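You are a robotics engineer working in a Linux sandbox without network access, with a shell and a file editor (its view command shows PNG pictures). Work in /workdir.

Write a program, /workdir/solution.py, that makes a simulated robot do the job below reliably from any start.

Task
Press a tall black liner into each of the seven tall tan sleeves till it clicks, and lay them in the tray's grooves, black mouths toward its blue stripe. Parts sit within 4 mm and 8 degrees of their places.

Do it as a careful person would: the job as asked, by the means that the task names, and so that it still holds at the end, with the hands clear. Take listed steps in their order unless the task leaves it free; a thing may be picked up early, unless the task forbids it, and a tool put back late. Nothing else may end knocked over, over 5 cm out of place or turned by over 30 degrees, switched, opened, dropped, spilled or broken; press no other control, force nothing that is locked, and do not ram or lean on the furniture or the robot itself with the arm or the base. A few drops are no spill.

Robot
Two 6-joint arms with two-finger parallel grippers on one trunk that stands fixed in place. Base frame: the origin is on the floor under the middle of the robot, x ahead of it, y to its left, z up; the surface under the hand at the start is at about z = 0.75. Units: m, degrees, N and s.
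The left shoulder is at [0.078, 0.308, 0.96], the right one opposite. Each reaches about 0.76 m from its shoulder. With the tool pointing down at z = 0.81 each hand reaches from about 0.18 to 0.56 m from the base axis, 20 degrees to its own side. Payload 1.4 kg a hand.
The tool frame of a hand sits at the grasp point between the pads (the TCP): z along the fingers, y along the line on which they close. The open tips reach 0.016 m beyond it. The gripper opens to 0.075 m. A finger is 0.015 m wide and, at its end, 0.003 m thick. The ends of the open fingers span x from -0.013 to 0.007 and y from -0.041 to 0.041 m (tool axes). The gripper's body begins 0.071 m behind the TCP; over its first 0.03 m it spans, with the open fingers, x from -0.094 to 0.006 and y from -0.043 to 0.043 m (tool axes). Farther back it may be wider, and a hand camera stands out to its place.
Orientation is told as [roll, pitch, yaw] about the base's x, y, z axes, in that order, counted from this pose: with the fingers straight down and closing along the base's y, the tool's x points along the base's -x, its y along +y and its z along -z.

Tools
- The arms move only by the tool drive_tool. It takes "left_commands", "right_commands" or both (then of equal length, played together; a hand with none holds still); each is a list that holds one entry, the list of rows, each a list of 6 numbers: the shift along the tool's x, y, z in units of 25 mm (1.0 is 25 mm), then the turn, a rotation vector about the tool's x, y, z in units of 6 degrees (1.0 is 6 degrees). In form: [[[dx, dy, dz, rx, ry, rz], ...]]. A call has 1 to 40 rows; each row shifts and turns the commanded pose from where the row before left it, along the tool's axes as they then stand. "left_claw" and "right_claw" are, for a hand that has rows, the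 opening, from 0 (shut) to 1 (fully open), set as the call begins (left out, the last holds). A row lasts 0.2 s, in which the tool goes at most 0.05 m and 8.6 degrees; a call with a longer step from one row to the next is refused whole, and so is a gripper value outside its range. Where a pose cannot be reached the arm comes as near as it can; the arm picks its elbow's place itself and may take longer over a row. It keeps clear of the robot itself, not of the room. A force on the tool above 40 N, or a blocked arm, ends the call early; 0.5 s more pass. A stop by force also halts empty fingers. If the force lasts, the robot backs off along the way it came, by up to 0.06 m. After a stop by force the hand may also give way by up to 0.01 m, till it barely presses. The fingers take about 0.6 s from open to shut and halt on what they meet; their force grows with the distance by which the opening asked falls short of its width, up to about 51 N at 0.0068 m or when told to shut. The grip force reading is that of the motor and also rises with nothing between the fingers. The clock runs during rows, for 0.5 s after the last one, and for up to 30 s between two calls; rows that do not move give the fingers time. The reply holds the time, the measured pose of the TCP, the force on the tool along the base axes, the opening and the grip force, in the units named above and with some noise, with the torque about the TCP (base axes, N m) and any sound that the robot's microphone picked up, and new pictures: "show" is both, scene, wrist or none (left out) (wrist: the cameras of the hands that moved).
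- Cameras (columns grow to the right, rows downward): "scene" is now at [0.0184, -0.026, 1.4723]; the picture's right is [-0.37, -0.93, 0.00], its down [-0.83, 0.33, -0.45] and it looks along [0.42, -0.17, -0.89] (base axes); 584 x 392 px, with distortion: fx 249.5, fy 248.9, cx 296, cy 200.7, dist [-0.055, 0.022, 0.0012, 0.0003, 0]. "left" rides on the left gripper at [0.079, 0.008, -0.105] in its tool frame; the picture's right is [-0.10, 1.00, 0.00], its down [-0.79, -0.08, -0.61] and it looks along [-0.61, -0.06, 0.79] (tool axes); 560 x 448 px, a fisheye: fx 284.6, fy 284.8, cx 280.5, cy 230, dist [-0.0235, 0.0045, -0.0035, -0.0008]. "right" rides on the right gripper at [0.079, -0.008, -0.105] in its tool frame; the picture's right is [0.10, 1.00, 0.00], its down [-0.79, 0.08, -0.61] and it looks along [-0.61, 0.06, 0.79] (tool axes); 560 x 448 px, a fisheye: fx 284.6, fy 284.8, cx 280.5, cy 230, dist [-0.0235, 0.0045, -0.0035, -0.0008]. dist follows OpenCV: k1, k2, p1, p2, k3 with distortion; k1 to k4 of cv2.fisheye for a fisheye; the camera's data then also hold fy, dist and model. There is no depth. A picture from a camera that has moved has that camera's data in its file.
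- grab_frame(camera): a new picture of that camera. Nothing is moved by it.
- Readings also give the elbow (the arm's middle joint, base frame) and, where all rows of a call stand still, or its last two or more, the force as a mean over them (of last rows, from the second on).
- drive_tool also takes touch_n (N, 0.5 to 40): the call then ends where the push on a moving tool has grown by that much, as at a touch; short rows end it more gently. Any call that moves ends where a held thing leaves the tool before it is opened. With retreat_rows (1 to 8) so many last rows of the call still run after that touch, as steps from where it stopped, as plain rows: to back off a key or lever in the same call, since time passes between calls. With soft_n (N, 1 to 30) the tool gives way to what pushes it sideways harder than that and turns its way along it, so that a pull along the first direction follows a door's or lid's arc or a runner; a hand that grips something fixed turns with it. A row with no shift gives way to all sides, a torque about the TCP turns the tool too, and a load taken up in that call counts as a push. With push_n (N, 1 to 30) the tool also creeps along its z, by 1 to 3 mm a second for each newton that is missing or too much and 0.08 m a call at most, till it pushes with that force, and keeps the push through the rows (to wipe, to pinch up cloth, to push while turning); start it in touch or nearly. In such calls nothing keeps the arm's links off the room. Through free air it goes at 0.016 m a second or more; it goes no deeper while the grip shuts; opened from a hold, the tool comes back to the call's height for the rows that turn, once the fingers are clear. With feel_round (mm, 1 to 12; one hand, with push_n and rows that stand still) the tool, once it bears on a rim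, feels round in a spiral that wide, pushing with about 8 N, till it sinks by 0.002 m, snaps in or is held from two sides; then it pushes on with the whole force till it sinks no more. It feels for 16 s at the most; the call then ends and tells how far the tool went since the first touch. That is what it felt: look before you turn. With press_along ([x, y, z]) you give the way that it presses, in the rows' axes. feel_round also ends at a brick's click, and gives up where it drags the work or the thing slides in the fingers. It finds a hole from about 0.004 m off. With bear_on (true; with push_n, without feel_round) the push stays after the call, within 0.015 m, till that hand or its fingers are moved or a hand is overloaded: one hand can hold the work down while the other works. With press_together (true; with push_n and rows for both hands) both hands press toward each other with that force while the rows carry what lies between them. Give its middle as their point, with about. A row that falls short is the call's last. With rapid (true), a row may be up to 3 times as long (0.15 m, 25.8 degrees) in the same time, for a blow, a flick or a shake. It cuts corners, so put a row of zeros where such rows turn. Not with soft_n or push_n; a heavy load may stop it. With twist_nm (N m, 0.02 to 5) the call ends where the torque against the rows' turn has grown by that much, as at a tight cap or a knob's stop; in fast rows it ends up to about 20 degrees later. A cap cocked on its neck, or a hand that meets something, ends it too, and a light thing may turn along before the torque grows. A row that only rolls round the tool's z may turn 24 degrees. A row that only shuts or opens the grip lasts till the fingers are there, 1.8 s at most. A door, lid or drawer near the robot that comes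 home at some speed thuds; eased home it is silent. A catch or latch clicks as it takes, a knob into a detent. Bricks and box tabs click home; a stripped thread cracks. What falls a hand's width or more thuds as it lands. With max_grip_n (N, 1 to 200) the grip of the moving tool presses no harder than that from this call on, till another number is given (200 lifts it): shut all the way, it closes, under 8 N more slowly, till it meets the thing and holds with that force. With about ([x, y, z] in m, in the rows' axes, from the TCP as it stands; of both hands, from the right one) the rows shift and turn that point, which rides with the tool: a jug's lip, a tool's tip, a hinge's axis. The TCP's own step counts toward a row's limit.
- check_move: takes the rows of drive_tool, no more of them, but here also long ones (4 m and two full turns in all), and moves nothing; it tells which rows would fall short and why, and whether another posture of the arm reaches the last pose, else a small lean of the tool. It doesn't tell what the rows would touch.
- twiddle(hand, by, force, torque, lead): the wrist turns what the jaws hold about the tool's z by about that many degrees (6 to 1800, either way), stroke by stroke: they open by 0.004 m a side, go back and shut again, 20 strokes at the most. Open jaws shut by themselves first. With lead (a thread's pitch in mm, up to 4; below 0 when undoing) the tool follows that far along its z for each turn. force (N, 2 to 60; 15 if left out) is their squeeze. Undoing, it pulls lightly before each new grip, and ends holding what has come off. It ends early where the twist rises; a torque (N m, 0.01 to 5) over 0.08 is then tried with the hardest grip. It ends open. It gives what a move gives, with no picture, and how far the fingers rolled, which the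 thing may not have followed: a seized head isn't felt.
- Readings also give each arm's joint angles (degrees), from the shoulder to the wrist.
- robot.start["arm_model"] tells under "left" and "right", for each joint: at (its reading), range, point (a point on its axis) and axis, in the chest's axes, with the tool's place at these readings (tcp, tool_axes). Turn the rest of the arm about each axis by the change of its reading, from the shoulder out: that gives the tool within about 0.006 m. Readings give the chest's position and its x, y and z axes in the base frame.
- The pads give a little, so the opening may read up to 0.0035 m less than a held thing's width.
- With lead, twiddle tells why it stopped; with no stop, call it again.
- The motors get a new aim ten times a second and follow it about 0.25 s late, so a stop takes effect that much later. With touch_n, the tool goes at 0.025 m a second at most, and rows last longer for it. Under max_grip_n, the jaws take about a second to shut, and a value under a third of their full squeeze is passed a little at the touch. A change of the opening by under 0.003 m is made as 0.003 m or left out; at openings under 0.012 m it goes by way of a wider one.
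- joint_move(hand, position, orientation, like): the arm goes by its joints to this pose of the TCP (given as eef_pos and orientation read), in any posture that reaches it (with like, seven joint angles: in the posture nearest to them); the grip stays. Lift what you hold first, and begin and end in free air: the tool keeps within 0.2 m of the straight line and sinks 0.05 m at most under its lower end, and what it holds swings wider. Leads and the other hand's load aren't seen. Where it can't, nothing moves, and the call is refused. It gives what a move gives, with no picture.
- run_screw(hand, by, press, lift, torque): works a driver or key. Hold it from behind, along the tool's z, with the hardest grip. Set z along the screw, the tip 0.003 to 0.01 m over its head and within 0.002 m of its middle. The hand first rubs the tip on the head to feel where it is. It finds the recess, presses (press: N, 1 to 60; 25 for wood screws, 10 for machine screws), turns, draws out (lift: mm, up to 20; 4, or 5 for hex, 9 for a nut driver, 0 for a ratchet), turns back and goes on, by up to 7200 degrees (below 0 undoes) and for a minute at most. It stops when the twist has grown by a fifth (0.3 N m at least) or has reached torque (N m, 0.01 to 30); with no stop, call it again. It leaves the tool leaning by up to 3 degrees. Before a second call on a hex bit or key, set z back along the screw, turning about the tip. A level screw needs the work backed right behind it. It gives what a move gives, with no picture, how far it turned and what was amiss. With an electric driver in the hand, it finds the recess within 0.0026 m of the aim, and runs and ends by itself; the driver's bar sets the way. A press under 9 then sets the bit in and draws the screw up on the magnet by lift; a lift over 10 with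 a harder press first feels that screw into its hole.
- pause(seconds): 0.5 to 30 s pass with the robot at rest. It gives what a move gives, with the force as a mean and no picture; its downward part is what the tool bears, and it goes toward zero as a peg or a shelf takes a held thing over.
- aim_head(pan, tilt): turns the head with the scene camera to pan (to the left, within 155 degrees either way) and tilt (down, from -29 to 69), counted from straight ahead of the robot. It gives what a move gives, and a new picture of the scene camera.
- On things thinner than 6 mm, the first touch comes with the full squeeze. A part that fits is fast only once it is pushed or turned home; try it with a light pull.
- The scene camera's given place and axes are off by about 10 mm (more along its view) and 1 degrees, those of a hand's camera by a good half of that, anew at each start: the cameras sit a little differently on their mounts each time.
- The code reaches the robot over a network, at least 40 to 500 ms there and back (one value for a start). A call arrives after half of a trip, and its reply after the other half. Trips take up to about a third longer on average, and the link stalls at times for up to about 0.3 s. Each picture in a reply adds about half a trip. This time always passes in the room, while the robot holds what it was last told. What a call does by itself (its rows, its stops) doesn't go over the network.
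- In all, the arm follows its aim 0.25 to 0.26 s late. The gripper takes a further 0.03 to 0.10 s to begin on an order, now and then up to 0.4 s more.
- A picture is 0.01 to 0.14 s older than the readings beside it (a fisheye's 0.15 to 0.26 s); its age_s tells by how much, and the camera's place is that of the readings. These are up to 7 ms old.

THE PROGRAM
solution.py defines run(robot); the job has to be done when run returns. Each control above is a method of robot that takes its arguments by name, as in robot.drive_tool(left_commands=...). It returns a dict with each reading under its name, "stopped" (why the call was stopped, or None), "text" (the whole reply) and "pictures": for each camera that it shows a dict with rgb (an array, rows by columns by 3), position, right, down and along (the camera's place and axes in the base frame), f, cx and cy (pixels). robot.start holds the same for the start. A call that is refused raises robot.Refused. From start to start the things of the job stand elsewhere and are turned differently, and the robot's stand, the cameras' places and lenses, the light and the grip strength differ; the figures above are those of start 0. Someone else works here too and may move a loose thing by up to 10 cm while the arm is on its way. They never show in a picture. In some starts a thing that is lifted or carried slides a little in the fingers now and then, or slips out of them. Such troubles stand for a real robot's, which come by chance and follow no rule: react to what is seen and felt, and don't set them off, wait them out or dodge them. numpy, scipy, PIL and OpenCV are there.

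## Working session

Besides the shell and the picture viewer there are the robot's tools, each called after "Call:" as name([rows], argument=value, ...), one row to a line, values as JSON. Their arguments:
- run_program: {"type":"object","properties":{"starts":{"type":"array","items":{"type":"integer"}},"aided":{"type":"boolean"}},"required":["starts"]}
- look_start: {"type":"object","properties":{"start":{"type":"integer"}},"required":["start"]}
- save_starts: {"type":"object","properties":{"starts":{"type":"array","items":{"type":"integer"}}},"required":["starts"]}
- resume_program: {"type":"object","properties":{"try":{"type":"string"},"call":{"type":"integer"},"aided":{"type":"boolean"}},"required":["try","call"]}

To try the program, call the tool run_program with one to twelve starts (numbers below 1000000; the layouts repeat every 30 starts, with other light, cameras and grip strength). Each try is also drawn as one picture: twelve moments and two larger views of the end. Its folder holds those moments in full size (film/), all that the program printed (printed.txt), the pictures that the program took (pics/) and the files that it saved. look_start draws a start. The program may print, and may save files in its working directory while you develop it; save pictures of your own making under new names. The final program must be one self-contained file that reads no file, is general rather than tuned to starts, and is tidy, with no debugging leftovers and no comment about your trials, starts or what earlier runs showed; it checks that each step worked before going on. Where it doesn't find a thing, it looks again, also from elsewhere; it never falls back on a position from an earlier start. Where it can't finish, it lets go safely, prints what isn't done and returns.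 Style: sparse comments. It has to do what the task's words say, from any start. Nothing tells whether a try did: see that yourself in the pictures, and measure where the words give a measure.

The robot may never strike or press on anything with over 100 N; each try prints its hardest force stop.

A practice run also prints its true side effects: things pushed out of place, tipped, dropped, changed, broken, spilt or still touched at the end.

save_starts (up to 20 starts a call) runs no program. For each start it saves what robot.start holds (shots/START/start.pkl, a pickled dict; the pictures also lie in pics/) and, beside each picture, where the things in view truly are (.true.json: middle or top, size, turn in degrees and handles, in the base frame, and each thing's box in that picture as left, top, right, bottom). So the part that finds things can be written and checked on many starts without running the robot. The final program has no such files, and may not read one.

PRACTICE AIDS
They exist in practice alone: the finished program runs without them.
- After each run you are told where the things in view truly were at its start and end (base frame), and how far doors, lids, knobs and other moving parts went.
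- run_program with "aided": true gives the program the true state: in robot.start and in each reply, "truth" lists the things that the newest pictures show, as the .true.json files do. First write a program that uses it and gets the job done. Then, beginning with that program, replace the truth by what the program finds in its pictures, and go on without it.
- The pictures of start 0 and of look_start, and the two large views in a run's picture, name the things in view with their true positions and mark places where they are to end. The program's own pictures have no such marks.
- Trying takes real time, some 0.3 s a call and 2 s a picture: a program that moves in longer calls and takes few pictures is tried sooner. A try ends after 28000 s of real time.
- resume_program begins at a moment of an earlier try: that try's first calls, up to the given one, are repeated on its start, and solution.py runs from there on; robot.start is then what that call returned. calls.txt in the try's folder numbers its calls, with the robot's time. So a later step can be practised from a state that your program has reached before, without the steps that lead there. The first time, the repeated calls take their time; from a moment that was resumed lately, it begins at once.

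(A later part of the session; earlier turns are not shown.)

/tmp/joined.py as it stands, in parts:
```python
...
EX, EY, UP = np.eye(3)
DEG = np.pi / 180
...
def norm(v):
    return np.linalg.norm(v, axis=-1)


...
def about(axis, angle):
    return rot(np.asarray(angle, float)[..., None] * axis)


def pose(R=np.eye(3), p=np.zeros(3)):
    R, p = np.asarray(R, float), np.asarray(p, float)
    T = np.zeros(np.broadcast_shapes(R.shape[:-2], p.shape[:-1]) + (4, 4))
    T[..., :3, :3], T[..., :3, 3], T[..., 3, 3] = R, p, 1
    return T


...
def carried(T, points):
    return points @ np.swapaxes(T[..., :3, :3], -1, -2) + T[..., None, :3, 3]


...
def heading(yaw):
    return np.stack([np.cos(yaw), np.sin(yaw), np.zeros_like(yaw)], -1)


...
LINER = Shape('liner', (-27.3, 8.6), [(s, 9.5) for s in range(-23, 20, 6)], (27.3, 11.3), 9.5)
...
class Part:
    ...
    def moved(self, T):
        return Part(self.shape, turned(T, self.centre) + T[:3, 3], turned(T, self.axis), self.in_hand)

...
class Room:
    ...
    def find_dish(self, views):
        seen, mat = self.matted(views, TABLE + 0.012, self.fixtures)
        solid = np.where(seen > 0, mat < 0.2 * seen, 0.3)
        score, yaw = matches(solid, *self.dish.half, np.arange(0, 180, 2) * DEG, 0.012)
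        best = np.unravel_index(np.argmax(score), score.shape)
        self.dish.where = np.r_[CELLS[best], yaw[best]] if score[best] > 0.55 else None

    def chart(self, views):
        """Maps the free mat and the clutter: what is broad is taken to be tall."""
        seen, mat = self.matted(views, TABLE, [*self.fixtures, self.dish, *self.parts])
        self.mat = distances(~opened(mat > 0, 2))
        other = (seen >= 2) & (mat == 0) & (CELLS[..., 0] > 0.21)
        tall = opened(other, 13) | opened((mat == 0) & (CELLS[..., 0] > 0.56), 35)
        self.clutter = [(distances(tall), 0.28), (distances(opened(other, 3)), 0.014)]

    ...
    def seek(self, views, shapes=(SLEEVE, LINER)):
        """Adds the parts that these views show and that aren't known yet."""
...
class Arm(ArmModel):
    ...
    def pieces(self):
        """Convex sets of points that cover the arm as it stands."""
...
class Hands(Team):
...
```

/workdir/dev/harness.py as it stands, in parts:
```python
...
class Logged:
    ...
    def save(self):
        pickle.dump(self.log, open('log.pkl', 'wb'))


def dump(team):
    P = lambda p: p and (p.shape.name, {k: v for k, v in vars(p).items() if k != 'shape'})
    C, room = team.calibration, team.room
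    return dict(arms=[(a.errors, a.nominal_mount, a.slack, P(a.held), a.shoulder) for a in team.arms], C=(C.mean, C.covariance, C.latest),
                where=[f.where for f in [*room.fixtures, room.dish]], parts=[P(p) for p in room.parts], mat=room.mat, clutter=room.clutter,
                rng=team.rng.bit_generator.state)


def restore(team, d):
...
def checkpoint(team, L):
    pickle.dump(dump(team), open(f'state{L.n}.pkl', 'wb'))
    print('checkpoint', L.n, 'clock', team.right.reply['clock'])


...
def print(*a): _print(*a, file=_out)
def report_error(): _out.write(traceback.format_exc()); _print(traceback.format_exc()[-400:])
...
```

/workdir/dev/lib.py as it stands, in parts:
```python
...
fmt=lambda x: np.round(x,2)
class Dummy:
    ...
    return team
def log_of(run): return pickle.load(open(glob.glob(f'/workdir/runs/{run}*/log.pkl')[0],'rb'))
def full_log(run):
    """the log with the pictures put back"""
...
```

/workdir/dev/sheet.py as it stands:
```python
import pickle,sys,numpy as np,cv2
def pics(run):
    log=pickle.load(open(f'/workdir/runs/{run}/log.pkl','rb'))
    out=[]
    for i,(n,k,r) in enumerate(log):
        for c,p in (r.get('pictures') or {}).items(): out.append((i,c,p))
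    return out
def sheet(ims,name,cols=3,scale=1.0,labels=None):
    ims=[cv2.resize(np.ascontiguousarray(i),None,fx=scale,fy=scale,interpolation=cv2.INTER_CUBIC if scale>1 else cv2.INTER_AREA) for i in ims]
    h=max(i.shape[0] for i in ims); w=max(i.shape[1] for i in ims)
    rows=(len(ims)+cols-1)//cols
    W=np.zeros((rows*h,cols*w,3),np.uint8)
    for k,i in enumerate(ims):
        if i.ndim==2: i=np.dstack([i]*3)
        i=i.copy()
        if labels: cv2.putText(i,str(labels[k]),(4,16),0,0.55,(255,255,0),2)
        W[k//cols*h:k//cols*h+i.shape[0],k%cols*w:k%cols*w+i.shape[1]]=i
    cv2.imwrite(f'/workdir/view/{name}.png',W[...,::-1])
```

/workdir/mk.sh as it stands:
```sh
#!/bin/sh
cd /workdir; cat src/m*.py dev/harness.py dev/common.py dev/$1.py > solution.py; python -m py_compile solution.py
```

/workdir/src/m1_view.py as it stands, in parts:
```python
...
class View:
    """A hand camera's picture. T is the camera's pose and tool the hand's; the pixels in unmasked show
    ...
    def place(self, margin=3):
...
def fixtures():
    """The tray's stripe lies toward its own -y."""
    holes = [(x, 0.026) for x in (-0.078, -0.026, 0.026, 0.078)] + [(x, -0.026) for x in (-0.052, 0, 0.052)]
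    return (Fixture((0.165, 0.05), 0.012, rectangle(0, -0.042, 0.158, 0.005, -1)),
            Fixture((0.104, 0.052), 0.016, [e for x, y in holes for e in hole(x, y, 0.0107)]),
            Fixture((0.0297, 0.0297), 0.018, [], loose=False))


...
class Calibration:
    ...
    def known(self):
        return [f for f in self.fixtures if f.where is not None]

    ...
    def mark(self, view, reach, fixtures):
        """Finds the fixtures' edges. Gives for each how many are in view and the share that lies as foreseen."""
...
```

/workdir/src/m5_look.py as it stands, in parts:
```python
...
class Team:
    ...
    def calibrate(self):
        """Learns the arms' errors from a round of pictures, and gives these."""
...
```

View /workdir/view/a.png

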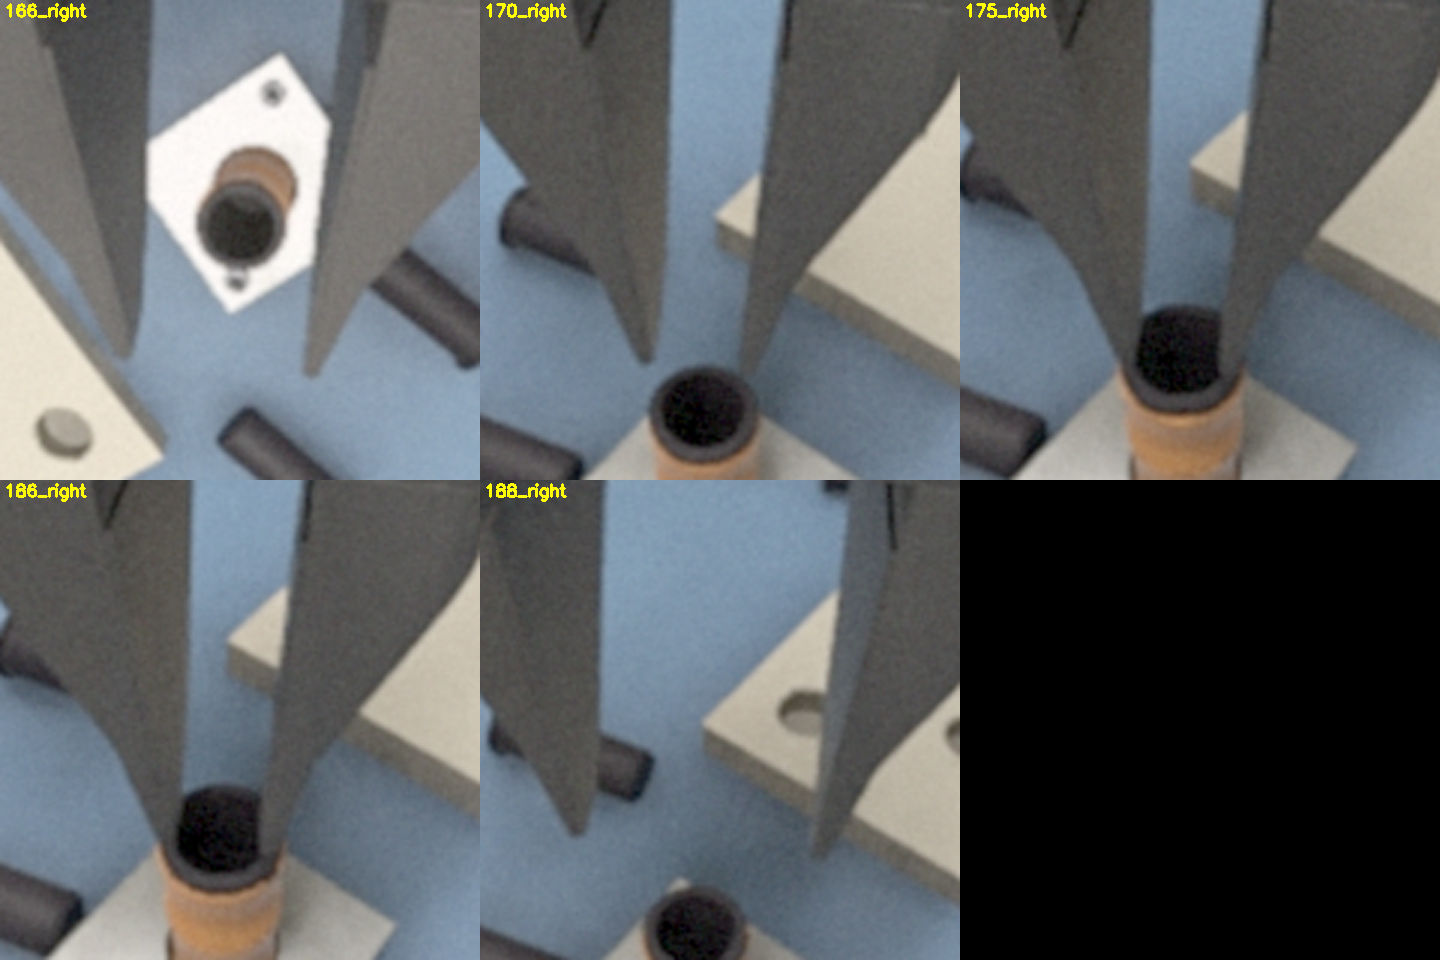

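```bash
cd /workdir; cat > dev/x1.py <<'E'


def run(robot):
    L = Logged(robot)
    try:
        team = Hands(L); C = team.calibration
        pictures = []
        picture = team.picture
        def logged(arm):
            v = picture(arm); v.index = len(L.log) - 1; return v
        team.picture = logged
        t0 = time.process_time()
        views = team.calibrate()
        print('cpu', time.process_time() - t0)
        pickle.dump([(v.arm.side, v.index, v.slack) for v in views], open('views.pkl', 'wb'))
        for v in views:
            print(v.arm.side, (v.joints / DEG).round(), {C.fixtures.index(f): np.round(r, 2).tolist() for f, r in C.mark(v, 2, C.known()).items()}, v.slack / DEG)
        for a in team.arms: print(a.errors * np.r_[[1e3] * 3, [1 / DEG] * 9, [1e3] * 3, [1 / DEG] * 7])
        room = team.room
        room.find_dish(views); room.seek(views); room.chart(views)
        print([None if f.where is None else f.where * [1e3, 1e3, 1 / DEG] for f in [*room.fixtures, room.dish]])
        for p in room.parts: print('  ', p.shape.name, p.centre * 1e3, p.axis, round(p.sureness, 2))
        print('cpu', time.process_time() - t0)
        checkpoint(team, L)
    except Exception:
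        report_error()
    L.save()
E
./mk.sh x1
```

```text
(no output)
```

Call:
run_program(starts=[2,3,4,5,6,7,8,9,10,11], aided=true)

```text
start 2: the program ran to its end; ended at 104 s after 19 calls; force stops 0; side effects: none; picture: runs/023_start2/film.png
truly, at the start (base frame, m): striped grooved tray middle [0.264, 0.067, 0.756], turned -95.0 degrees; tall tan sleeve middle [0.501, 0.286, 0.783], turned -90.0 degrees; tall tan sleeve middle [0.504, 0.232, 0.783], turned -90.0 degrees; tall tan sleeve middle [0.5, 0.178, 0.783], turned -90.0 degrees; tall tan sleeve middle [0.503, 0.124, 0.783], turned -90.0 degrees; tall tan sleeve middle [0.425, 0.125, 0.783], turned -90.0 degrees; tall tan sleeve middle [0.429, 0.268, 0.766], turned -81.0 degrees; tall tan sleeve middle [0.429, 0.204, 0.766], turned -96.0 degrees; tall black liner middle [0.376, -0.273, 0.761], turned -91.0 degrees; tall black liner middle [0.509, -0.02, 0.761], turned 120.0 degrees; tall black liner middle [0.317, -0.142, 0.761], turned 21.0 degrees; tall black liner middle [0.529, -0.145, 0.761], turned 85.0 degrees; tall black liner middle [0.305, -0.323, 0.761], turned -144.0 degrees; tall black liner middle [0.221, -0.286, 0.761], turned 133.0 degrees; tall black liner middle [0.244, -0.212, 0.761], turned 83.0 degrees; liner rack middle [0.44, -0.175, 0.758], turned -90.0 degrees
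truly, at the end (base frame, m): striped grooved tray middle [0.264, 0.067, 0.756], turned -95.0 degrees; tall tan sleeve middle [0.501, 0.286, 0.783], turned -90.0 degrees; tall tan sleeve middle [0.504, 0.232, 0.783], turned -90.0 degrees; tall tan sleeve middle [0.5, 0.178, 0.783], turned -90.0 degrees; tall tan sleeve middle [0.503, 0.124, 0.783], turned -90.0 degrees; tall tan sleeve middle [0.425, 0.125, 0.783], turned -90.0 degrees; tall tan sleeve middle [0.429, 0.268, 0.766], turned -81.0 degrees; tall tan sleeve middle [0.429, 0.204, 0.766], turned -96.0 degrees; tall black liner middle [0.376, -0.273, 0.761], turned -91.0 degrees; tall black liner middle [0.509, -0.02, 0.761], turned 120.0 degrees; tall black liner middle [0.317, -0.142, 0.761], turned 21.0 degrees; tall black liner middle [0.529, -0.145, 0.761], turned 85.0 degrees; tall black liner middle [0.305, -0.323, 0.761], turned -144.0 degrees; tall black liner middle [0.221, -0.286, 0.761], turned 133.0 degrees; tall black liner middle [0.244, -0.212, 0.761], turned 83.0 degrees; green hose plug middle [0.235, -0.424, 0.756], turned -178.0 degrees

start 3: the program ran to its end; ended at 100 s after 20 calls; force stops 0; side effects: none; picture: runs/023_start3/film.png
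truly, at the start (base frame, m): striped grooved tray middle [0.335, -0.14, 0.756], turned -90.0 degrees; tall tan sleeve middle [0.545, 0.114, 0.783], turned -87.0 degrees; tall tan sleeve middle [0.551, 0.06, 0.783], turned -87.0 degrees; tall tan sleeve middle [0.55, 0.006, 0.783], turned -87.0 degrees; tall tan sleeve middle [0.556, -0.048, 0.783], turned -87.0 degrees; tall tan sleeve middle [0.478, -0.051, 0.783], turned -87.0 degrees; tall tan sleeve middle [0.474, 0.092, 0.766], turned -78.0 degrees; tall tan sleeve middle [0.478, 0.028, 0.766], turned -93.0 degrees; tall black liner middle [0.281, -0.441, 0.761], turned 24.0 degrees; tall black liner middle [0.372, -0.408, 0.761], turned -26.0 degrees; tall black liner middle [0.657, -0.303, 0.761], turned -40.0 degrees; tall black liner middle [0.414, -0.245, 0.761], turned -114.0 degrees; tall black liner middle [0.562, -0.185, 0.761], turned 13.0 degrees; tall black liner middle [0.594, -0.405, 0.761], turned -78.0 degrees; tall black liner middle [0.249, -0.191, 0.76], turned 134.0 degrees; liner rack middle [0.49, -0.325, 0.758], turned -90.0 degrees
truly, at the end (base frame, m): striped grooved tray middle [0.335, -0.14, 0.756], turned -90.0 degrees; tall tan sleeve middle [0.545, 0.114, 0.783], turned -87.0 degrees; tall tan sleeve middle [0.551, 0.06, 0.783], turned -87.0 degrees; tall tan sleeve middle [0.55, 0.006, 0.783], turned -87.0 degrees; tall tan sleeve middle [0.556, -0.048, 0.783], turned -87.0 degrees; tall tan sleeve middle [0.478, -0.051, 0.783], turned -87.0 degrees; tall tan sleeve middle [0.474, 0.092, 0.766], turned -78.0 degrees; tall tan sleeve middle [0.478, 0.028, 0.766], turned -93.0 degrees; tall black liner middle [0.281, -0.441, 0.761], turned 24.0 degrees; tall black liner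 middle [0.372, -0.408, 0.761], turned -26.0 degrees; tall black liner middle [0.657, -0.303, 0.761], turned -40.0 degrees; tall black liner middle [0.414, -0.245, 0.761], turned -114.0 degrees; tall black liner middle [0.562, -0.185, 0.761], turned 13.0 degrees; tall black liner middle [0.594, -0.405, 0.761], turned -78.0 degrees; tall black liner middle [0.249, -0.191, 0.76], turned 134.0 degrees; green hose plug middle [0.285, -0.574, 0.756], turned -178.0 degrees

start 4: the program ran to its end; ended at 96 s after 19 calls; force stops 0; side effects: none; picture: runs/023_start4/film.png
truly, at the start (base frame, m): striped grooved tray middle [0.258, 0.014, 0.756], turned 104.0 degrees; tall tan sleeve middle [0.501, 0.286, 0.783], turned -90.0 degrees; tall tan sleeve middle [0.504, 0.232, 0.783], turned -90.0 degrees; tall tan sleeve middle [0.5, 0.178, 0.783], turned -90.0 degrees; tall tan sleeve middle [0.503, 0.124, 0.783], turned -90.0 degrees; tall tan sleeve middle [0.425, 0.125, 0.783], turned -90.0 degrees; tall tan sleeve middle [0.429, 0.268, 0.766], turned -81.0 degrees; tall tan sleeve middle [0.429, 0.204, 0.766], turned -96.0 degrees; tall black liner middle [0.542, -0.048, 0.761], turned 94.0 degrees; tall black liner middle [0.581, 0.147, 0.761], turned -68.0 degrees; tall black liner middle [0.402, -0.358, 0.761], turned -68.0 degrees; tall black liner middle [0.548, -0.155, 0.761], turned 83.0 degrees; tall black liner middle [0.459, -0.053, 0.761], turned 12.0 degrees; tall black liner middle [0.58, -0.256, 0.761], turned -173.0 degrees; tall black liner middle [0.582, -0.324, 0.761], turned 83.0 degrees; black hose plug middle [0.338, -0.424, 0.756], turned -178.0 degrees
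truly, at the end (base frame, m): striped grooved tray middle [0.258, 0.014, 0.756], turned 104.0 degrees; tall tan sleeve middle [0.501, 0.286, 0.783], turned -90.0 degrees; tall tan sleeve middle [0.504, 0.232, 0.783], turned -90.0 degrees; tall tan sleeve middle [0.5, 0.178, 0.783], turned -90.0 degrees; tall tan sleeve middle [0.503, 0.124, 0.783], turned -90.0 degrees; tall tan sleeve middle [0.425, 0.125, 0.783], turned -90.0 degrees; tall tan sleeve middle [0.429, 0.268, 0.766], turned -81.0 degrees; tall tan sleeve middle [0.429, 0.204, 0.766], turned -96.0 degrees; tall black liner middle [0.542, -0.048, 0.761], turned 94.0 degrees; tall black liner middle [0.581, 0.147, 0.761], turned -68.0 degrees; tall black liner middle [0.402, -0.358, 0.761], turned -68.0 degrees; tall black liner middle [0.548, -0.155, 0.761], turned 83.0 degrees; tall black liner middle [0.459, -0.053, 0.761], turned 12.0 degrees; tall black liner middle [0.58, -0.256, 0.761], turned -173.0 degrees; tall black liner middle [0.582, -0.324, 0.761], turned 83.0 degrees; green hose plug middle [0.235, -0.424, 0.756], turned -178.0 degrees

start 5: the program ran to its end; ended at 108 s after 19 calls; force stops 0; side effects: none; picture: runs/023_start5/film.png
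truly, at the start (base frame, m): striped grooved tray middle [0.276, 0.02, 0.756], turned -89.0 degrees; tall tan sleeve middle [0.546, 0.294, 0.783], turned -92.0 degrees; tall tan sleeve middle [0.547, 0.24, 0.783], turned -92.0 degrees; tall tan sleeve middle [0.541, 0.186, 0.783], turned -92.0 degrees; tall tan sleeve middle [0.542, 0.132, 0.783], turned -92.0 degrees; tall tan sleeve middle [0.464, 0.135, 0.783], turned -92.0 degrees; tall tan sleeve middle [0.474, 0.279, 0.766], turned -83.0 degrees; tall tan sleeve middle [0.471, 0.214, 0.766], turned -98.0 degrees; tall black liner middle [0.403, -0.044, 0.761], turned 6.0 degrees; tall black liner middle [0.556, -0.085, 0.761], turned 69.0 degrees; tall black liner middle [0.513, 0.035, 0.761], turned -161.0 degrees; tall black liner middle [0.441, -0.317, 0.76], turned 80.0 degrees; tall black liner middle [0.401, -0.326, 0.76], turned -128.0 degrees; tall black liner middle [0.312, -0.247, 0.761], turned -18.0 degrees; tall black liner middle [0.491, -0.04, 0.761], turned 15.0 degrees; liner rack middle [0.44, -0.175, 0.758], turned -90.0 degrees
truly, at the end (base frame, m): striped grooved tray middle [0.276, 0.02, 0.756], turned -89.0 degrees; tall tan sleeve middle [0.546, 0.294, 0.783], turned -92.0 degrees; tall tan sleeve middle [0.547, 0.24, 0.783], turned -92.0 degrees; tall tan sleeve middle [0.541, 0.186, 0.783], turned -92.0 degrees; tall tan sleeve middle [0.542, 0.132, 0.783], turned -92.0 degrees; tall tan sleeve middle [0.464, 0.135, 0.783], turned -92.0 degrees; tall tan sleeve middle [0.474, 0.279, 0.766], turned -83.0 degrees; tall tan sleeve middle [0.471, 0.214, 0.766], turned -98.0 degrees; tall black liner middle [0.403, -0.044, 0.761], turned 6.0 degrees; tall black liner middle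 [0.556, -0.085, 0.761], turned 69.0 degrees; tall black liner middle [0.513, 0.035, 0.761], turned -161.0 degrees; tall black liner middle [0.441, -0.317, 0.76], turned 80.0 degrees; tall black liner middle [0.401, -0.326, 0.76], turned -128.0 degrees; tall black liner middle [0.312, -0.247, 0.761], turned -18.0 degrees; tall black liner middle [0.491, -0.04, 0.761], turned 15.0 degrees; green hose plug middle [0.235, -0.424, 0.756], turned -178.0 degrees

start 6: the program ran to its end; ended at 105 s after 19 calls; force stops 0; side effects: none; picture: runs/023_start6/film.png
truly, at the start (base frame, m): striped grooved tray middle [0.347, 0.013, 0.756], turned -86.0 degrees; tall tan sleeve middle [0.609, 0.286, 0.783], turned -94.0 degrees; tall tan sleeve middle [0.608, 0.231, 0.783], turned -94.0 degrees; tall tan sleeve middle [0.601, 0.178, 0.783], turned -94.0 degrees; tall tan sleeve middle [0.6, 0.124, 0.783], turned -94.0 degrees; tall tan sleeve middle [0.522, 0.13, 0.783], turned -94.0 degrees; tall tan sleeve middle [0.536, 0.273, 0.766], turned -85.0 degrees; tall tan sleeve middle [0.532, 0.208, 0.766], turned -100.0 degrees; tall black liner middle [0.353, -0.202, 0.761], turned 74.0 degrees; tall black liner middle [0.534, -0.341, 0.761], turned -161.0 degrees; tall black liner middle [0.451, -0.11, 0.761], turned 81.0 degrees; tall black liner middle [0.65, -0.007, 0.761], turned -166.0 degrees; tall black liner middle [0.445, 0.001, 0.761], turned -92.0 degrees; tall black liner middle [0.426, -0.192, 0.761], turned -174.0 degrees; tall black liner middle [0.651, -0.141, 0.761], turned 76.0 degrees; liner rack middle [0.54, -0.175, 0.758], turned -90.0 degrees
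truly, at the end (base frame, m): striped grooved tray middle [0.347, 0.013, 0.756], turned -86.0 degrees; tall tan sleeve middle [0.609, 0.286, 0.783], turned -94.0 degrees; tall tan sleeve middle [0.608, 0.231, 0.783], turned -94.0 degrees; tall tan sleeve middle [0.601, 0.178, 0.783], turned -94.0 degrees; tall tan sleeve middle [0.6, 0.124, 0.783], turned -94.0 degrees; tall tan sleeve middle [0.522, 0.13, 0.783], turned -94.0 degrees; tall tan sleeve middle [0.536, 0.273, 0.766], turned -85.0 degrees; tall tan sleeve middle [0.532, 0.208, 0.766], turned -100.0 degrees; tall black liner middle [0.353, -0.202, 0.761], turned 74.0 degrees; tall black liner middle [0.534, -0.341, 0.761], turned -161.0 degrees; tall black liner middle [0.451, -0.11, 0.761], turned 81.0 degrees; tall black liner middle [0.65, -0.007, 0.761], turned -166.0 degrees; tall black liner middle [0.445, 0.001, 0.761], turned -92.0 degrees; tall black liner middle [0.426, -0.192, 0.761], turned -174.0 degrees; tall black liner middle [0.651, -0.141, 0.761], turned 76.0 degrees; liner rack middle [0.54, -0.175, 0.758], turned -90.0 degrees

start 7: the program ran to its end; ended at 75 s after 21 calls; force stops 0; side effects: none; picture: runs/023_start7/film.png
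truly, at the start (base frame, m): striped grooved tray middle [0.203, -0.029, 0.756], turned -83.0 degrees; tall tan sleeve middle [0.435, 0.263, 0.783], turned -88.0 degrees; tall tan sleeve middle [0.44, 0.209, 0.783], turned -88.0 degrees; tall tan sleeve middle [0.437, 0.155, 0.783], turned -88.0 degrees; tall tan sleeve middle [0.441, 0.101, 0.783], turned -88.0 degrees; tall tan sleeve middle [0.363, 0.1, 0.783], turned -88.0 degrees; tall tan sleeve middle [0.364, 0.244, 0.766], turned -79.0 degrees; tall tan sleeve middle [0.366, 0.179, 0.766], turned -94.0 degrees; tall black liner middle [0.297, -0.256, 0.761], turned -92.0 degrees; tall black liner middle [0.421, -0.019, 0.761], turned -101.0 degrees; tall black liner middle [0.312, -0.013, 0.761], turned -167.0 degrees; tall black liner middle [0.457, -0.099, 0.761], turned 96.0 degrees; tall black liner middle [0.488, -0.042, 0.761], turned -38.0 degrees; tall black liner middle [0.518, -0.124, 0.761], turned -156.0 degrees; tall black liner middle [0.434, -0.363, 0.761], turned -25.0 degrees; grey sleeve tray middle [0.391, 0.181, 0.758], turned -88.0 degrees
truly, at the end (base frame, m): striped grooved tray middle [0.203, -0.029, 0.756], turned -83.0 degrees; tall tan sleeve middle [0.435, 0.263, 0.783], turned -88.0 degrees; tall tan sleeve middle [0.44, 0.209, 0.783], turned -88.0 degrees; tall tan sleeve middle [0.437, 0.155, 0.783], turned -88.0 degrees; tall tan sleeve middle [0.441, 0.101, 0.783], turned -88.0 degrees; tall tan sleeve middle [0.363, 0.1, 0.783], turned -88.0 degrees; tall tan sleeve middle [0.364, 0.244, 0.766], turned -79.0 degrees; tall tan sleeve middle [0.366, 0.179, 0.766], turned -94.0 degrees; tall black liner middle [0.297, -0.256, 0.761], turned -92.0 degrees; tall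 black liner middle [0.421, -0.019, 0.761], turned -101.0 degrees; tall black liner middle [0.312, -0.013, 0.761], turned -167.0 degrees; tall black liner middle [0.457, -0.099, 0.761], turned 96.0 degrees; tall black liner middle [0.488, -0.042, 0.761], turned -38.0 degrees; tall black liner middle [0.518, -0.124, 0.761], turned -156.0 degrees; tall black liner middle [0.434, -0.363, 0.761], turned -25.0 degrees; liner rack middle [0.39, -0.175, 0.758], turned -90.0 degrees
Traceback (most recent call last):
  File "solution.py", line 1441, in run
    views = team.calibrate()
  File "solution.py", line 1240, in calibrate
    raise Trouble('the tray, the rack and the nest could not be made out')
<run_path>.Trouble: the tray, the rack and the nest could not be made out

start 8: the program ran to its end; ended at 100 s after 20 calls; force stops 0; side effects: none; picture: runs/023_start8/film.png
truly, at the start (base frame, m): striped grooved tray middle [0.249, -0.072, 0.756], turned -86.0 degrees; tall tan sleeve middle [0.499, 0.232, 0.783], turned -85.0 degrees; tall tan sleeve middle [0.507, 0.178, 0.783], turned -85.0 degrees; tall tan sleeve middle [0.508, 0.124, 0.783], turned -85.0 degrees; tall tan sleeve middle [0.516, 0.071, 0.783], turned -85.0 degrees; tall tan sleeve middle [0.438, 0.065, 0.783], turned -85.0 degrees; tall tan sleeve middle [0.43, 0.208, 0.766], turned -76.0 degrees; tall tan sleeve middle [0.435, 0.144, 0.766], turned -91.0 degrees; tall black liner middle [0.37, -0.068, 0.76], turned 100.0 degrees; tall black liner middle [0.535, -0.097, 0.761], turned -151.0 degrees; tall black liner middle [0.498, -0.027, 0.761], turned 72.0 degrees; tall black liner middle [0.318, -0.399, 0.761], turned -104.0 degrees; tall black liner middle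 [0.281, -0.324, 0.761], turned -85.0 degrees; tall black liner middle [0.53, -0.298, 0.761], turned 61.0 degrees; tall black liner middle [0.345, -0.145, 0.761], turned -101.0 degrees; liner rack middle [0.44, -0.225, 0.758], turned -90.0 degrees
truly, at the end (base frame, m): striped grooved tray middle [0.249, -0.072, 0.756], turned -86.0 degrees; tall tan sleeve middle [0.499, 0.232, 0.783], turned -85.0 degrees; tall tan sleeve middle [0.507, 0.178, 0.783], turned -85.0 degrees; tall tan sleeve middle [0.508, 0.124, 0.783], turned -85.0 degrees; tall tan sleeve middle [0.516, 0.071, 0.783], turned -85.0 degrees; tall tan sleeve middle [0.438, 0.065, 0.783], turned -85.0 degrees; tall tan sleeve middle [0.43, 0.208, 0.766], turned -76.0 degrees; tall tan sleeve middle [0.435, 0.144, 0.766], turned -91.0 degrees; tall black liner middle [0.37, -0.068, 0.76], turned 100.0 degrees; tall black liner middle [0.535, -0.097, 0.761], turned -151.0 degrees; tall black liner middle [0.498, -0.027, 0.761], turned 72.0 degrees; tall black liner middle [0.318, -0.399, 0.761], turned -104.0 degrees; tall black liner middle [0.281, -0.324, 0.761], turned -85.0 degrees; tall black liner middle [0.53, -0.298, 0.761], turned 61.0 degrees; tall black liner middle [0.345, -0.145, 0.761], turned -101.0 degrees; green hose plug middle [0.235, -0.474, 0.756], turned -178.0 degrees

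start 9: the program ran to its end; ended at 94 s after 19 calls; force stops 0; side effects: none; picture: runs/023_start9/film.png
truly, at the start (base frame, m): striped grooved tray middle [0.335, -0.14, 0.756], turned -90.0 degrees; tall tan sleeve middle [0.549, 0.144, 0.783], turned -90.0 degrees; tall tan sleeve middle [0.552, 0.09, 0.783], turned -90.0 degrees; tall tan sleeve middle [0.549, 0.036, 0.783], turned -90.0 degrees; tall tan sleeve middle [0.552, -0.018, 0.783], turned -90.0 degrees; tall tan sleeve middle [0.474, -0.017, 0.783], turned -90.0 degrees; tall tan sleeve middle [0.478, 0.126, 0.766], turned -81.0 degrees; tall tan sleeve middle [0.478, 0.062, 0.766], turned -96.0 degrees; tall black liner middle [0.582, -0.261, 0.761], turned -104.0 degrees; tall black liner middle [0.246, -0.17, 0.761], turned -36.0 degrees; tall black liner middle [0.517, -0.483, 0.761], turned -21.0 degrees; tall black liner middle [0.445, -0.191, 0.761], turned 0.0 degrees; tall black liner middle [0.603, -0.104, 0.761], turned 114.0 degrees; tall black liner middle [0.538, -0.125, 0.761], turned -92.0 degrees; tall black liner middle [0.385, -0.352, 0.761], turned 0.0 degrees; silver punch plate middle [0.47, 0.572, 0.772], turned -90.0 degrees
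truly, at the end (base frame, m): striped grooved tray middle [0.335, -0.14, 0.756], turned -90.0 degrees; tall tan sleeve middle [0.549, 0.144, 0.783], turned -90.0 degrees; tall tan sleeve middle [0.552, 0.09, 0.783], turned -90.0 degrees; tall tan sleeve middle [0.549, 0.036, 0.783], turned -90.0 degrees; tall tan sleeve middle [0.552, -0.018, 0.783], turned -90.0 degrees; tall tan sleeve middle [0.474, -0.017, 0.783], turned -90.0 degrees; tall tan sleeve middle [0.478, 0.126, 0.766], turned -81.0 degrees; tall tan sleeve middle [0.478, 0.062, 0.766], turned -96.0 degrees; tall black liner middle [0.582, -0.261, 0.761], turned -104.0 degrees; tall black liner middle [0.246, -0.17, 0.761], turned -36.0 degrees; tall black liner middle [0.517, -0.483, 0.761], turned -21.0 degrees; tall black liner middle [0.445, -0.191, 0.761], turned 0.0 degrees; tall black liner middle [0.603, -0.104, 0.761], turned 114.0 degrees; tall black liner middle [0.538, -0.125, 0.761], turned -92.0 degrees; tall black liner middle [0.385, -0.352, 0.761], turned 0.0 degrees; liner rack middle [0.49, -0.325, 0.758], turned -90.0 degrees

start 10: the program ran to its end; ended at 103 s after 19 calls; force stops 0; side effects: none; picture: runs/023_start10/film.png
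truly, at the start (base frame, m): striped grooved tray middle [0.341, 0.05, 0.756], turned -85.0 degrees; tall tan sleeve middle [0.566, 0.245, 0.783], turned -83.0 degrees; tall tan sleeve middle [0.576, 0.191, 0.783], turned -83.0 degrees; tall tan sleeve middle [0.578, 0.137, 0.783], turned -83.0 degrees; tall tan sleeve middle [0.588, 0.084, 0.783], turned -83.0 degrees; tall tan sleeve middle [0.51, 0.076, 0.783], turned -83.0 degrees; tall tan sleeve middle [0.497, 0.219, 0.766], turned -74.0 degrees; tall tan sleeve middle [0.505, 0.155, 0.766], turned -89.0 degrees; tall black liner middle [0.656, -0.095, 0.761], turned -79.0 degrees; tall black liner middle [0.441, -0.228, 0.761], turned 132.0 degrees; tall black liner middle [0.554, -0.381, 0.761], turned -13.0 degrees; tall black liner middle [0.625, -0.016, 0.761], turned 36.0 degrees; tall black liner middle [0.639, -0.181, 0.761], turned 63.0 degrees; tall black liner middle [0.649, -0.295, 0.761], turned -101.0 degrees; tall black liner middle [0.417, -0.334, 0.761], turned -132.0 degrees; green hose plug middle [0.335, -0.474, 0.756], turned -178.0 degrees
truly, at the end (base frame, m): striped grooved tray middle [0.341, 0.05, 0.756], turned -85.0 degrees; tall tan sleeve middle [0.566, 0.245, 0.783], turned -83.0 degrees; tall tan sleeve middle [0.576, 0.191, 0.783], turned -83.0 degrees; tall tan sleeve middle [0.578, 0.137, 0.783], turned -83.0 degrees; tall tan sleeve middle [0.588, 0.084, 0.783], turned -83.0 degrees; tall tan sleeve middle [0.51, 0.076, 0.783], turned -83.0 degrees; tall tan sleeve middle [0.497, 0.219, 0.766], turned -74.0 degrees; tall tan sleeve middle [0.505, 0.155, 0.766], turned -89.0 degrees; tall black liner middle [0.656, -0.095, 0.761], turned -79.0 degrees; tall black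 liner middle [0.441, -0.228, 0.761], turned 132.0 degrees; tall black liner middle [0.554, -0.381, 0.761], turned -13.0 degrees; tall black liner middle [0.625, -0.016, 0.761], turned 36.0 degrees; tall black liner middle [0.639, -0.181, 0.761], turned 63.0 degrees; tall black liner middle [0.649, -0.295, 0.761], turned -101.0 degrees; tall black liner middle [0.417, -0.334, 0.761], turned -132.0 degrees; green hose plug middle [0.335, -0.474, 0.756], turned -178.0 degrees

start 11: the program ran to its end; ended at 91 s after 18 calls; force stops 0; side effects: none; picture: runs/023_start11/film.png
truly, at the start (base frame, m): striped grooved tray middle [0.256, 0.001, 0.756], turned 79.0 degrees; tall tan sleeve middle [0.508, 0.243, 0.783], turned -88.0 degrees; tall tan sleeve middle [0.512, 0.189, 0.783], turned -88.0 degrees; tall tan sleeve middle [0.51, 0.135, 0.783], turned -88.0 degrees; tall tan sleeve middle [0.515, 0.081, 0.783], turned -88.0 degrees; tall tan sleeve middle [0.437, 0.08, 0.783], turned -88.0 degrees; tall tan sleeve middle [0.437, 0.223, 0.766], turned -79.0 degrees; tall tan sleeve middle [0.439, 0.159, 0.766], turned -94.0 degrees; tall black liner middle [0.524, -0.01, 0.761], turned -157.0 degrees; tall black liner middle [0.299, -0.324, 0.761], turned -180.0 degrees; tall black liner middle [0.421, 0.015, 0.761], turned 159.0 degrees; tall black liner middle [0.446, -0.369, 0.761], turned -157.0 degrees; tall black liner middle [0.537, -0.173, 0.761], turned -120.0 degrees; tall black liner middle [0.372, -0.048, 0.761], turned 110.0 degrees; tall black liner middle [0.236, -0.255, 0.761], turned -146.0 degrees; grey sleeve tray middle [0.464, 0.16, 0.758], turned -88.0 degrees
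truly, at the end (base frame, m): striped grooved tray middle [0.256, 0.001, 0.756], turned 79.0 degrees; tall tan sleeve middle [0.508, 0.243, 0.783], turned -88.0 degrees; tall tan sleeve middle [0.512, 0.189, 0.783], turned -88.0 degrees; tall tan sleeve middle [0.51, 0.135, 0.783], turned -88.0 degrees; tall tan sleeve middle [0.515, 0.081, 0.783], turned -88.0 degrees; tall tan sleeve middle [0.437, 0.08, 0.783], turned -88.0 degrees; tall tan sleeve middle [0.437, 0.223, 0.766], turned -79.0 degrees; tall tan sleeve middle [0.439, 0.159, 0.766], turned -94.0 degrees; tall black liner middle [0.524, -0.01, 0.761], turned -157.0 degrees; tall black liner middle [0.299, -0.324, 0.761], turned -180.0 degrees; tall black liner middle [0.421, 0.015, 0.761], turned 159.0 degrees; tall black liner middle [0.446, -0.369, 0.761], turned -157.0 degrees; tall black liner middle [0.537, -0.173, 0.761], turned -120.0 degrees; tall black liner middle [0.372, -0.048, 0.761], turned 110.0 degrees; tall black liner middle [0.236, -0.255, 0.761], turned -146.0 degrees; green hose plug middle [0.235, -0.474, 0.756], turned -178.0 degrees
```

```bash
cd /workdir; for d in $(ls -d runs/* | tail -10); do echo $d $(grep -c '^left\|^right' $d/out.txt) sl $(grep -c sleeve $d/out.txt) li $(grep -c liner $d/out.txt) $(grep cpu $d/out.txt | cut -c1-8) $(tail -1 $d/out.txt); done
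```

```text
runs/023_start10 16 sl 7 li 7 cpu 8.07 cpu 10.5 checkpoint 19 clock 103.2
runs/023_start11 16 sl 7 li 7 cpu 6.80 cpu 8.75 checkpoint 18 clock 91.0
runs/023_start2 16 sl 7 li 7 cpu 7.95 cpu 10.7 checkpoint 19 clock 103.8
runs/023_start3 16 sl 7 li 7 cpu 7.61 cpu 10.1 checkpoint 20 clock 100.4
runs/023_start4 16 sl 7 li 7 cpu 7.53 cpu 9.97 checkpoint 19 clock 95.9
runs/023_start5 16 sl 7 li 7 cpu 8.37 cpu 11.1 checkpoint 19 clock 107.4
runs/023_start6 16 sl 7 li 7 cpu 7.35 cpu 9.78 checkpoint 19 clock 104.3
runs/023_start7 0 sl 0 li 0 <run_path>.Trouble: the tray, the rack and the nest could not be made out
runs/023_start8 16 sl 7 li 7 cpu 6.76 cpu 8.88 checkpoint 20 clock 100.2
runs/023_start9 16 sl 7 li 7 cpu 7.49 cpu 10.3 checkpoint 19 clock 93.5
```

```bash
cd /workdir/dev; cat >> lib.py <<'E'
def survey_of(run):
    """team, views and truth of a run of x1"""
    d=glob.glob(f'/workdir/runs/{run}')[0]; s=int(d.split('start')[-1])
    log=full_log(run); st=sorted(glob.glob(d+'/state*.pkl'),key=lambda f:int(f.split('state')[-1][:-4]))[0]
    start=dict(log[0][2]); team=Hands(Dummy(start)); restore(team,pickle.load(open(st,'rb')))
    views=[]
    for side,i,slack in pickle.load(open(d+'/views.pkl','rb')):
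        arm=getattr(team,side)
        for a in team.arms: a.reply=log[i][2]
        v=View(arm,log[i][2],arm.other.pieces()); v.slack=slack; v.place(); views.append(v)
    return team,views,all_truth(log)
def all_truth(log):
    th=[]
    for n,k,r in log:
        for t in r.get('truth') or []:
            if not any(u['name']==t['name'] and norm(np.subtract(u['centre'],t['centre']))<.004 for u in th): th.append(t)
    return th
def to_true(room,th):
    """rigid motion from the program's frame to the true one"""
    a,b=[],[]
    for f,n in((room.tray,'striped'),(room.rack,'liner rack')):
        t=[t for t in th if t['name'].startswith(n)][-1]
        for s in(-1,1):
            p=f.where[:2]+s*.1*heading(f.where[2])[:2]; d=heading(t['yaw']*DEG)[:2]; d=d*np.sign(d@heading(f.where[2])[:2])
            a.append(p); b.append(np.array(t['centre'][:2])+s*.1*d)
    a,b=np.array(a),np.array(b); A,B=a-a.mean(0),b-b.mean(0)
    R=about(UP,np.arctan2(np.sum(A[:,0]*B[:,1]-A[:,1]*B[:,0]),np.sum(A*B)))
    return pose(R,np.r_[b.mean(0)-R[:2,:2]@a.mean(0),0])
def compare(room,th,verbose=True):
    T=to_true(room,th); out=[]
    for t in th:
        if 'tall' not in t['name']: continue
        ps=[p.moved(T) for p in room.parts if (p.shape is LINER)==('liner' in t['name'])]
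        p=min(ps,key=lambda p:norm(p.centre-t['centre']))
        e=(p.centre-t['centre'])*1e3
        ang=(np.degrees(np.arctan2(p.axis[1],p.axis[0]))-t['yaw']+180)%360-180 if t['tilt']>45 else 0
        out.append((t['name'][-6:],np.abs(e).max(),ang,np.degrees(np.arccos(p.axis[2]))-t['tilt']))
    return out
E
cat > a9.py <<'E'
from lib import *
for s in [2,3,4,5,6,8,9,10,11]:
    team,views,th=survey_of(f'023_start{s}')
    T=to_true(team.room,th)
    print(s,'nest',fmt(carried(T,np.r_[team.room.nest.where[:2],0][None])[0][:2]*1e3),' '.join(f'{n[1]}:{e:.1f}/{a:.0f}/{t:.0f}' for n,e,a,t in compare(team.room,th)))
E
python a9.py; python - <<'E'
import sys; sys.path.insert(0,'/workdir/dev')
from lib import *
log=full_log('023_start7')
ims=[r['pictures']['right']['rgb'][::-1,::-1] for n,k,r in log[1:] if 'right' in r['pictures']]
sheet(ims[:12],'a',4,0.65)
E
```

```text
2 nest [429.56   9.91] l:2.5/0/180 l:2.7/0/180 l:1.7/0/0 l:2.2/0/180 l:1.5/0/0 l:1.2/-89/-1 l:1.9/-89/-2 l:0.8/180/-0 l:1.0/-180/2 l:0.4/-180/-2 l:0.3/-180/0 l:1.4/179/2 l:1.4/179/4 l:0.6/-179/2
3 nest [ 479.94 -140.03] l:2.6/0/180 l:1.9/0/0 l:1.1/0/179 l:1.1/0/180 l:0.9/0/1 l:1.4/-89/-1 l:0.7/-90/-1 l:0.3/180/-1 l:0.5/-180/-1 l:0.5/-179/-1 l:0.5/-180/1 l:0.5/180/-1 l:0.2/-178/-2 l:0.6/-97/0
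4 nest [429.18   9.59] l:1.1/0/1 l:1.3/0/0 l:1.1/0/0 l:2.0/0/180 l:1.3/0/0 l:0.7/-89/-1 l:0.7/-90/-1 l:0.5/-178/1 l:1.3/-178/-1 l:0.1/-179/-2 l:0.9/179/-2 l:0.5/180/-2 l:1.5/180/4 l:1.4/-179/-0
5 nest [429.54   9.68] l:1.8/0/179 l:1.6/0/179 l:1.1/0/0 l:2.0/0/180 l:1.9/0/0 l:1.0/-90/-0 l:0.6/-90/0 l:0.0/180/-2 l:0.9/-180/-1 l:0.5/180/3 l:0.4/-98/3 l:0.4/-97/-3 l:0.7/179/-3 l:0.7/179/-3
6 nest [529.31   9.48] l:1.4/0/179 l:0.9/0/179 l:1.0/0/180 l:1.4/0/179 l:1.1/0/0 l:1.2/-89/-1 l:0.4/-89/-1 l:0.9/-179/2 l:0.9/179/2 l:0.6/-180/2 l:0.8/179/2 l:0.7/179/3 l:0.8/180/0 l:1.2/176/-5
8 nest [435.84 -30.12] l:22.8/0/180 l:18.9/0/0 l:15.1/0/180 l:11.6/0/180 l:12.0/0/1 l:20.5/-93/-0 l:17.0/-93/-1 l:13.7/94/-0 l:3.6/176/2 l:5.8/176/-2 l:17.8/180/-5 l:19.1/177/-3 l:11.1/175/-4 l:15.8/177/-1
9 nest [ 479.96 -140.08] l:1.5/0/180 l:1.1/0/180 l:1.5/0/180 l:1.6/0/180 l:1.1/0/1 l:0.1/-90/-0 l:0.8/-90/0 l:0.3/-180/-1 l:0.8/180/-1 l:0.1/-180/-1 l:0.5/179/-2 l:0.0/-180/1 l:0.8/-179/-1 l:0.5/-179/-1
10 nest [529.28 -40.05] l:0.8/0/179 l:0.9/0/0 l:0.7/0/0 l:1.3/0/180 l:2.0/0/1 l:0.8/-90/-2 l:1.0/-90/-2 l:1.6/-176/-4 l:0.4/-179/1 l:1.3/179/-4 l:1.1/178/-3 l:1.1/176/-4 l:1.5/-177/-3 l:1.2/-180/-0
11 nest [429.68 -40.11] l:0.6/0/0 l:0.5/0/0 l:0.8/0/1 l:0.9/0/0 l:1.0/0/1 l:0.4/-90/-0 l:0.9/-90/0 l:0.8/178/5 l:0.3/-179/-0 l:0.7/-180/1 l:1.2/178/3 l:0.8/176/6 l:0.6/-180/0 l:0.2/-180/-1
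```

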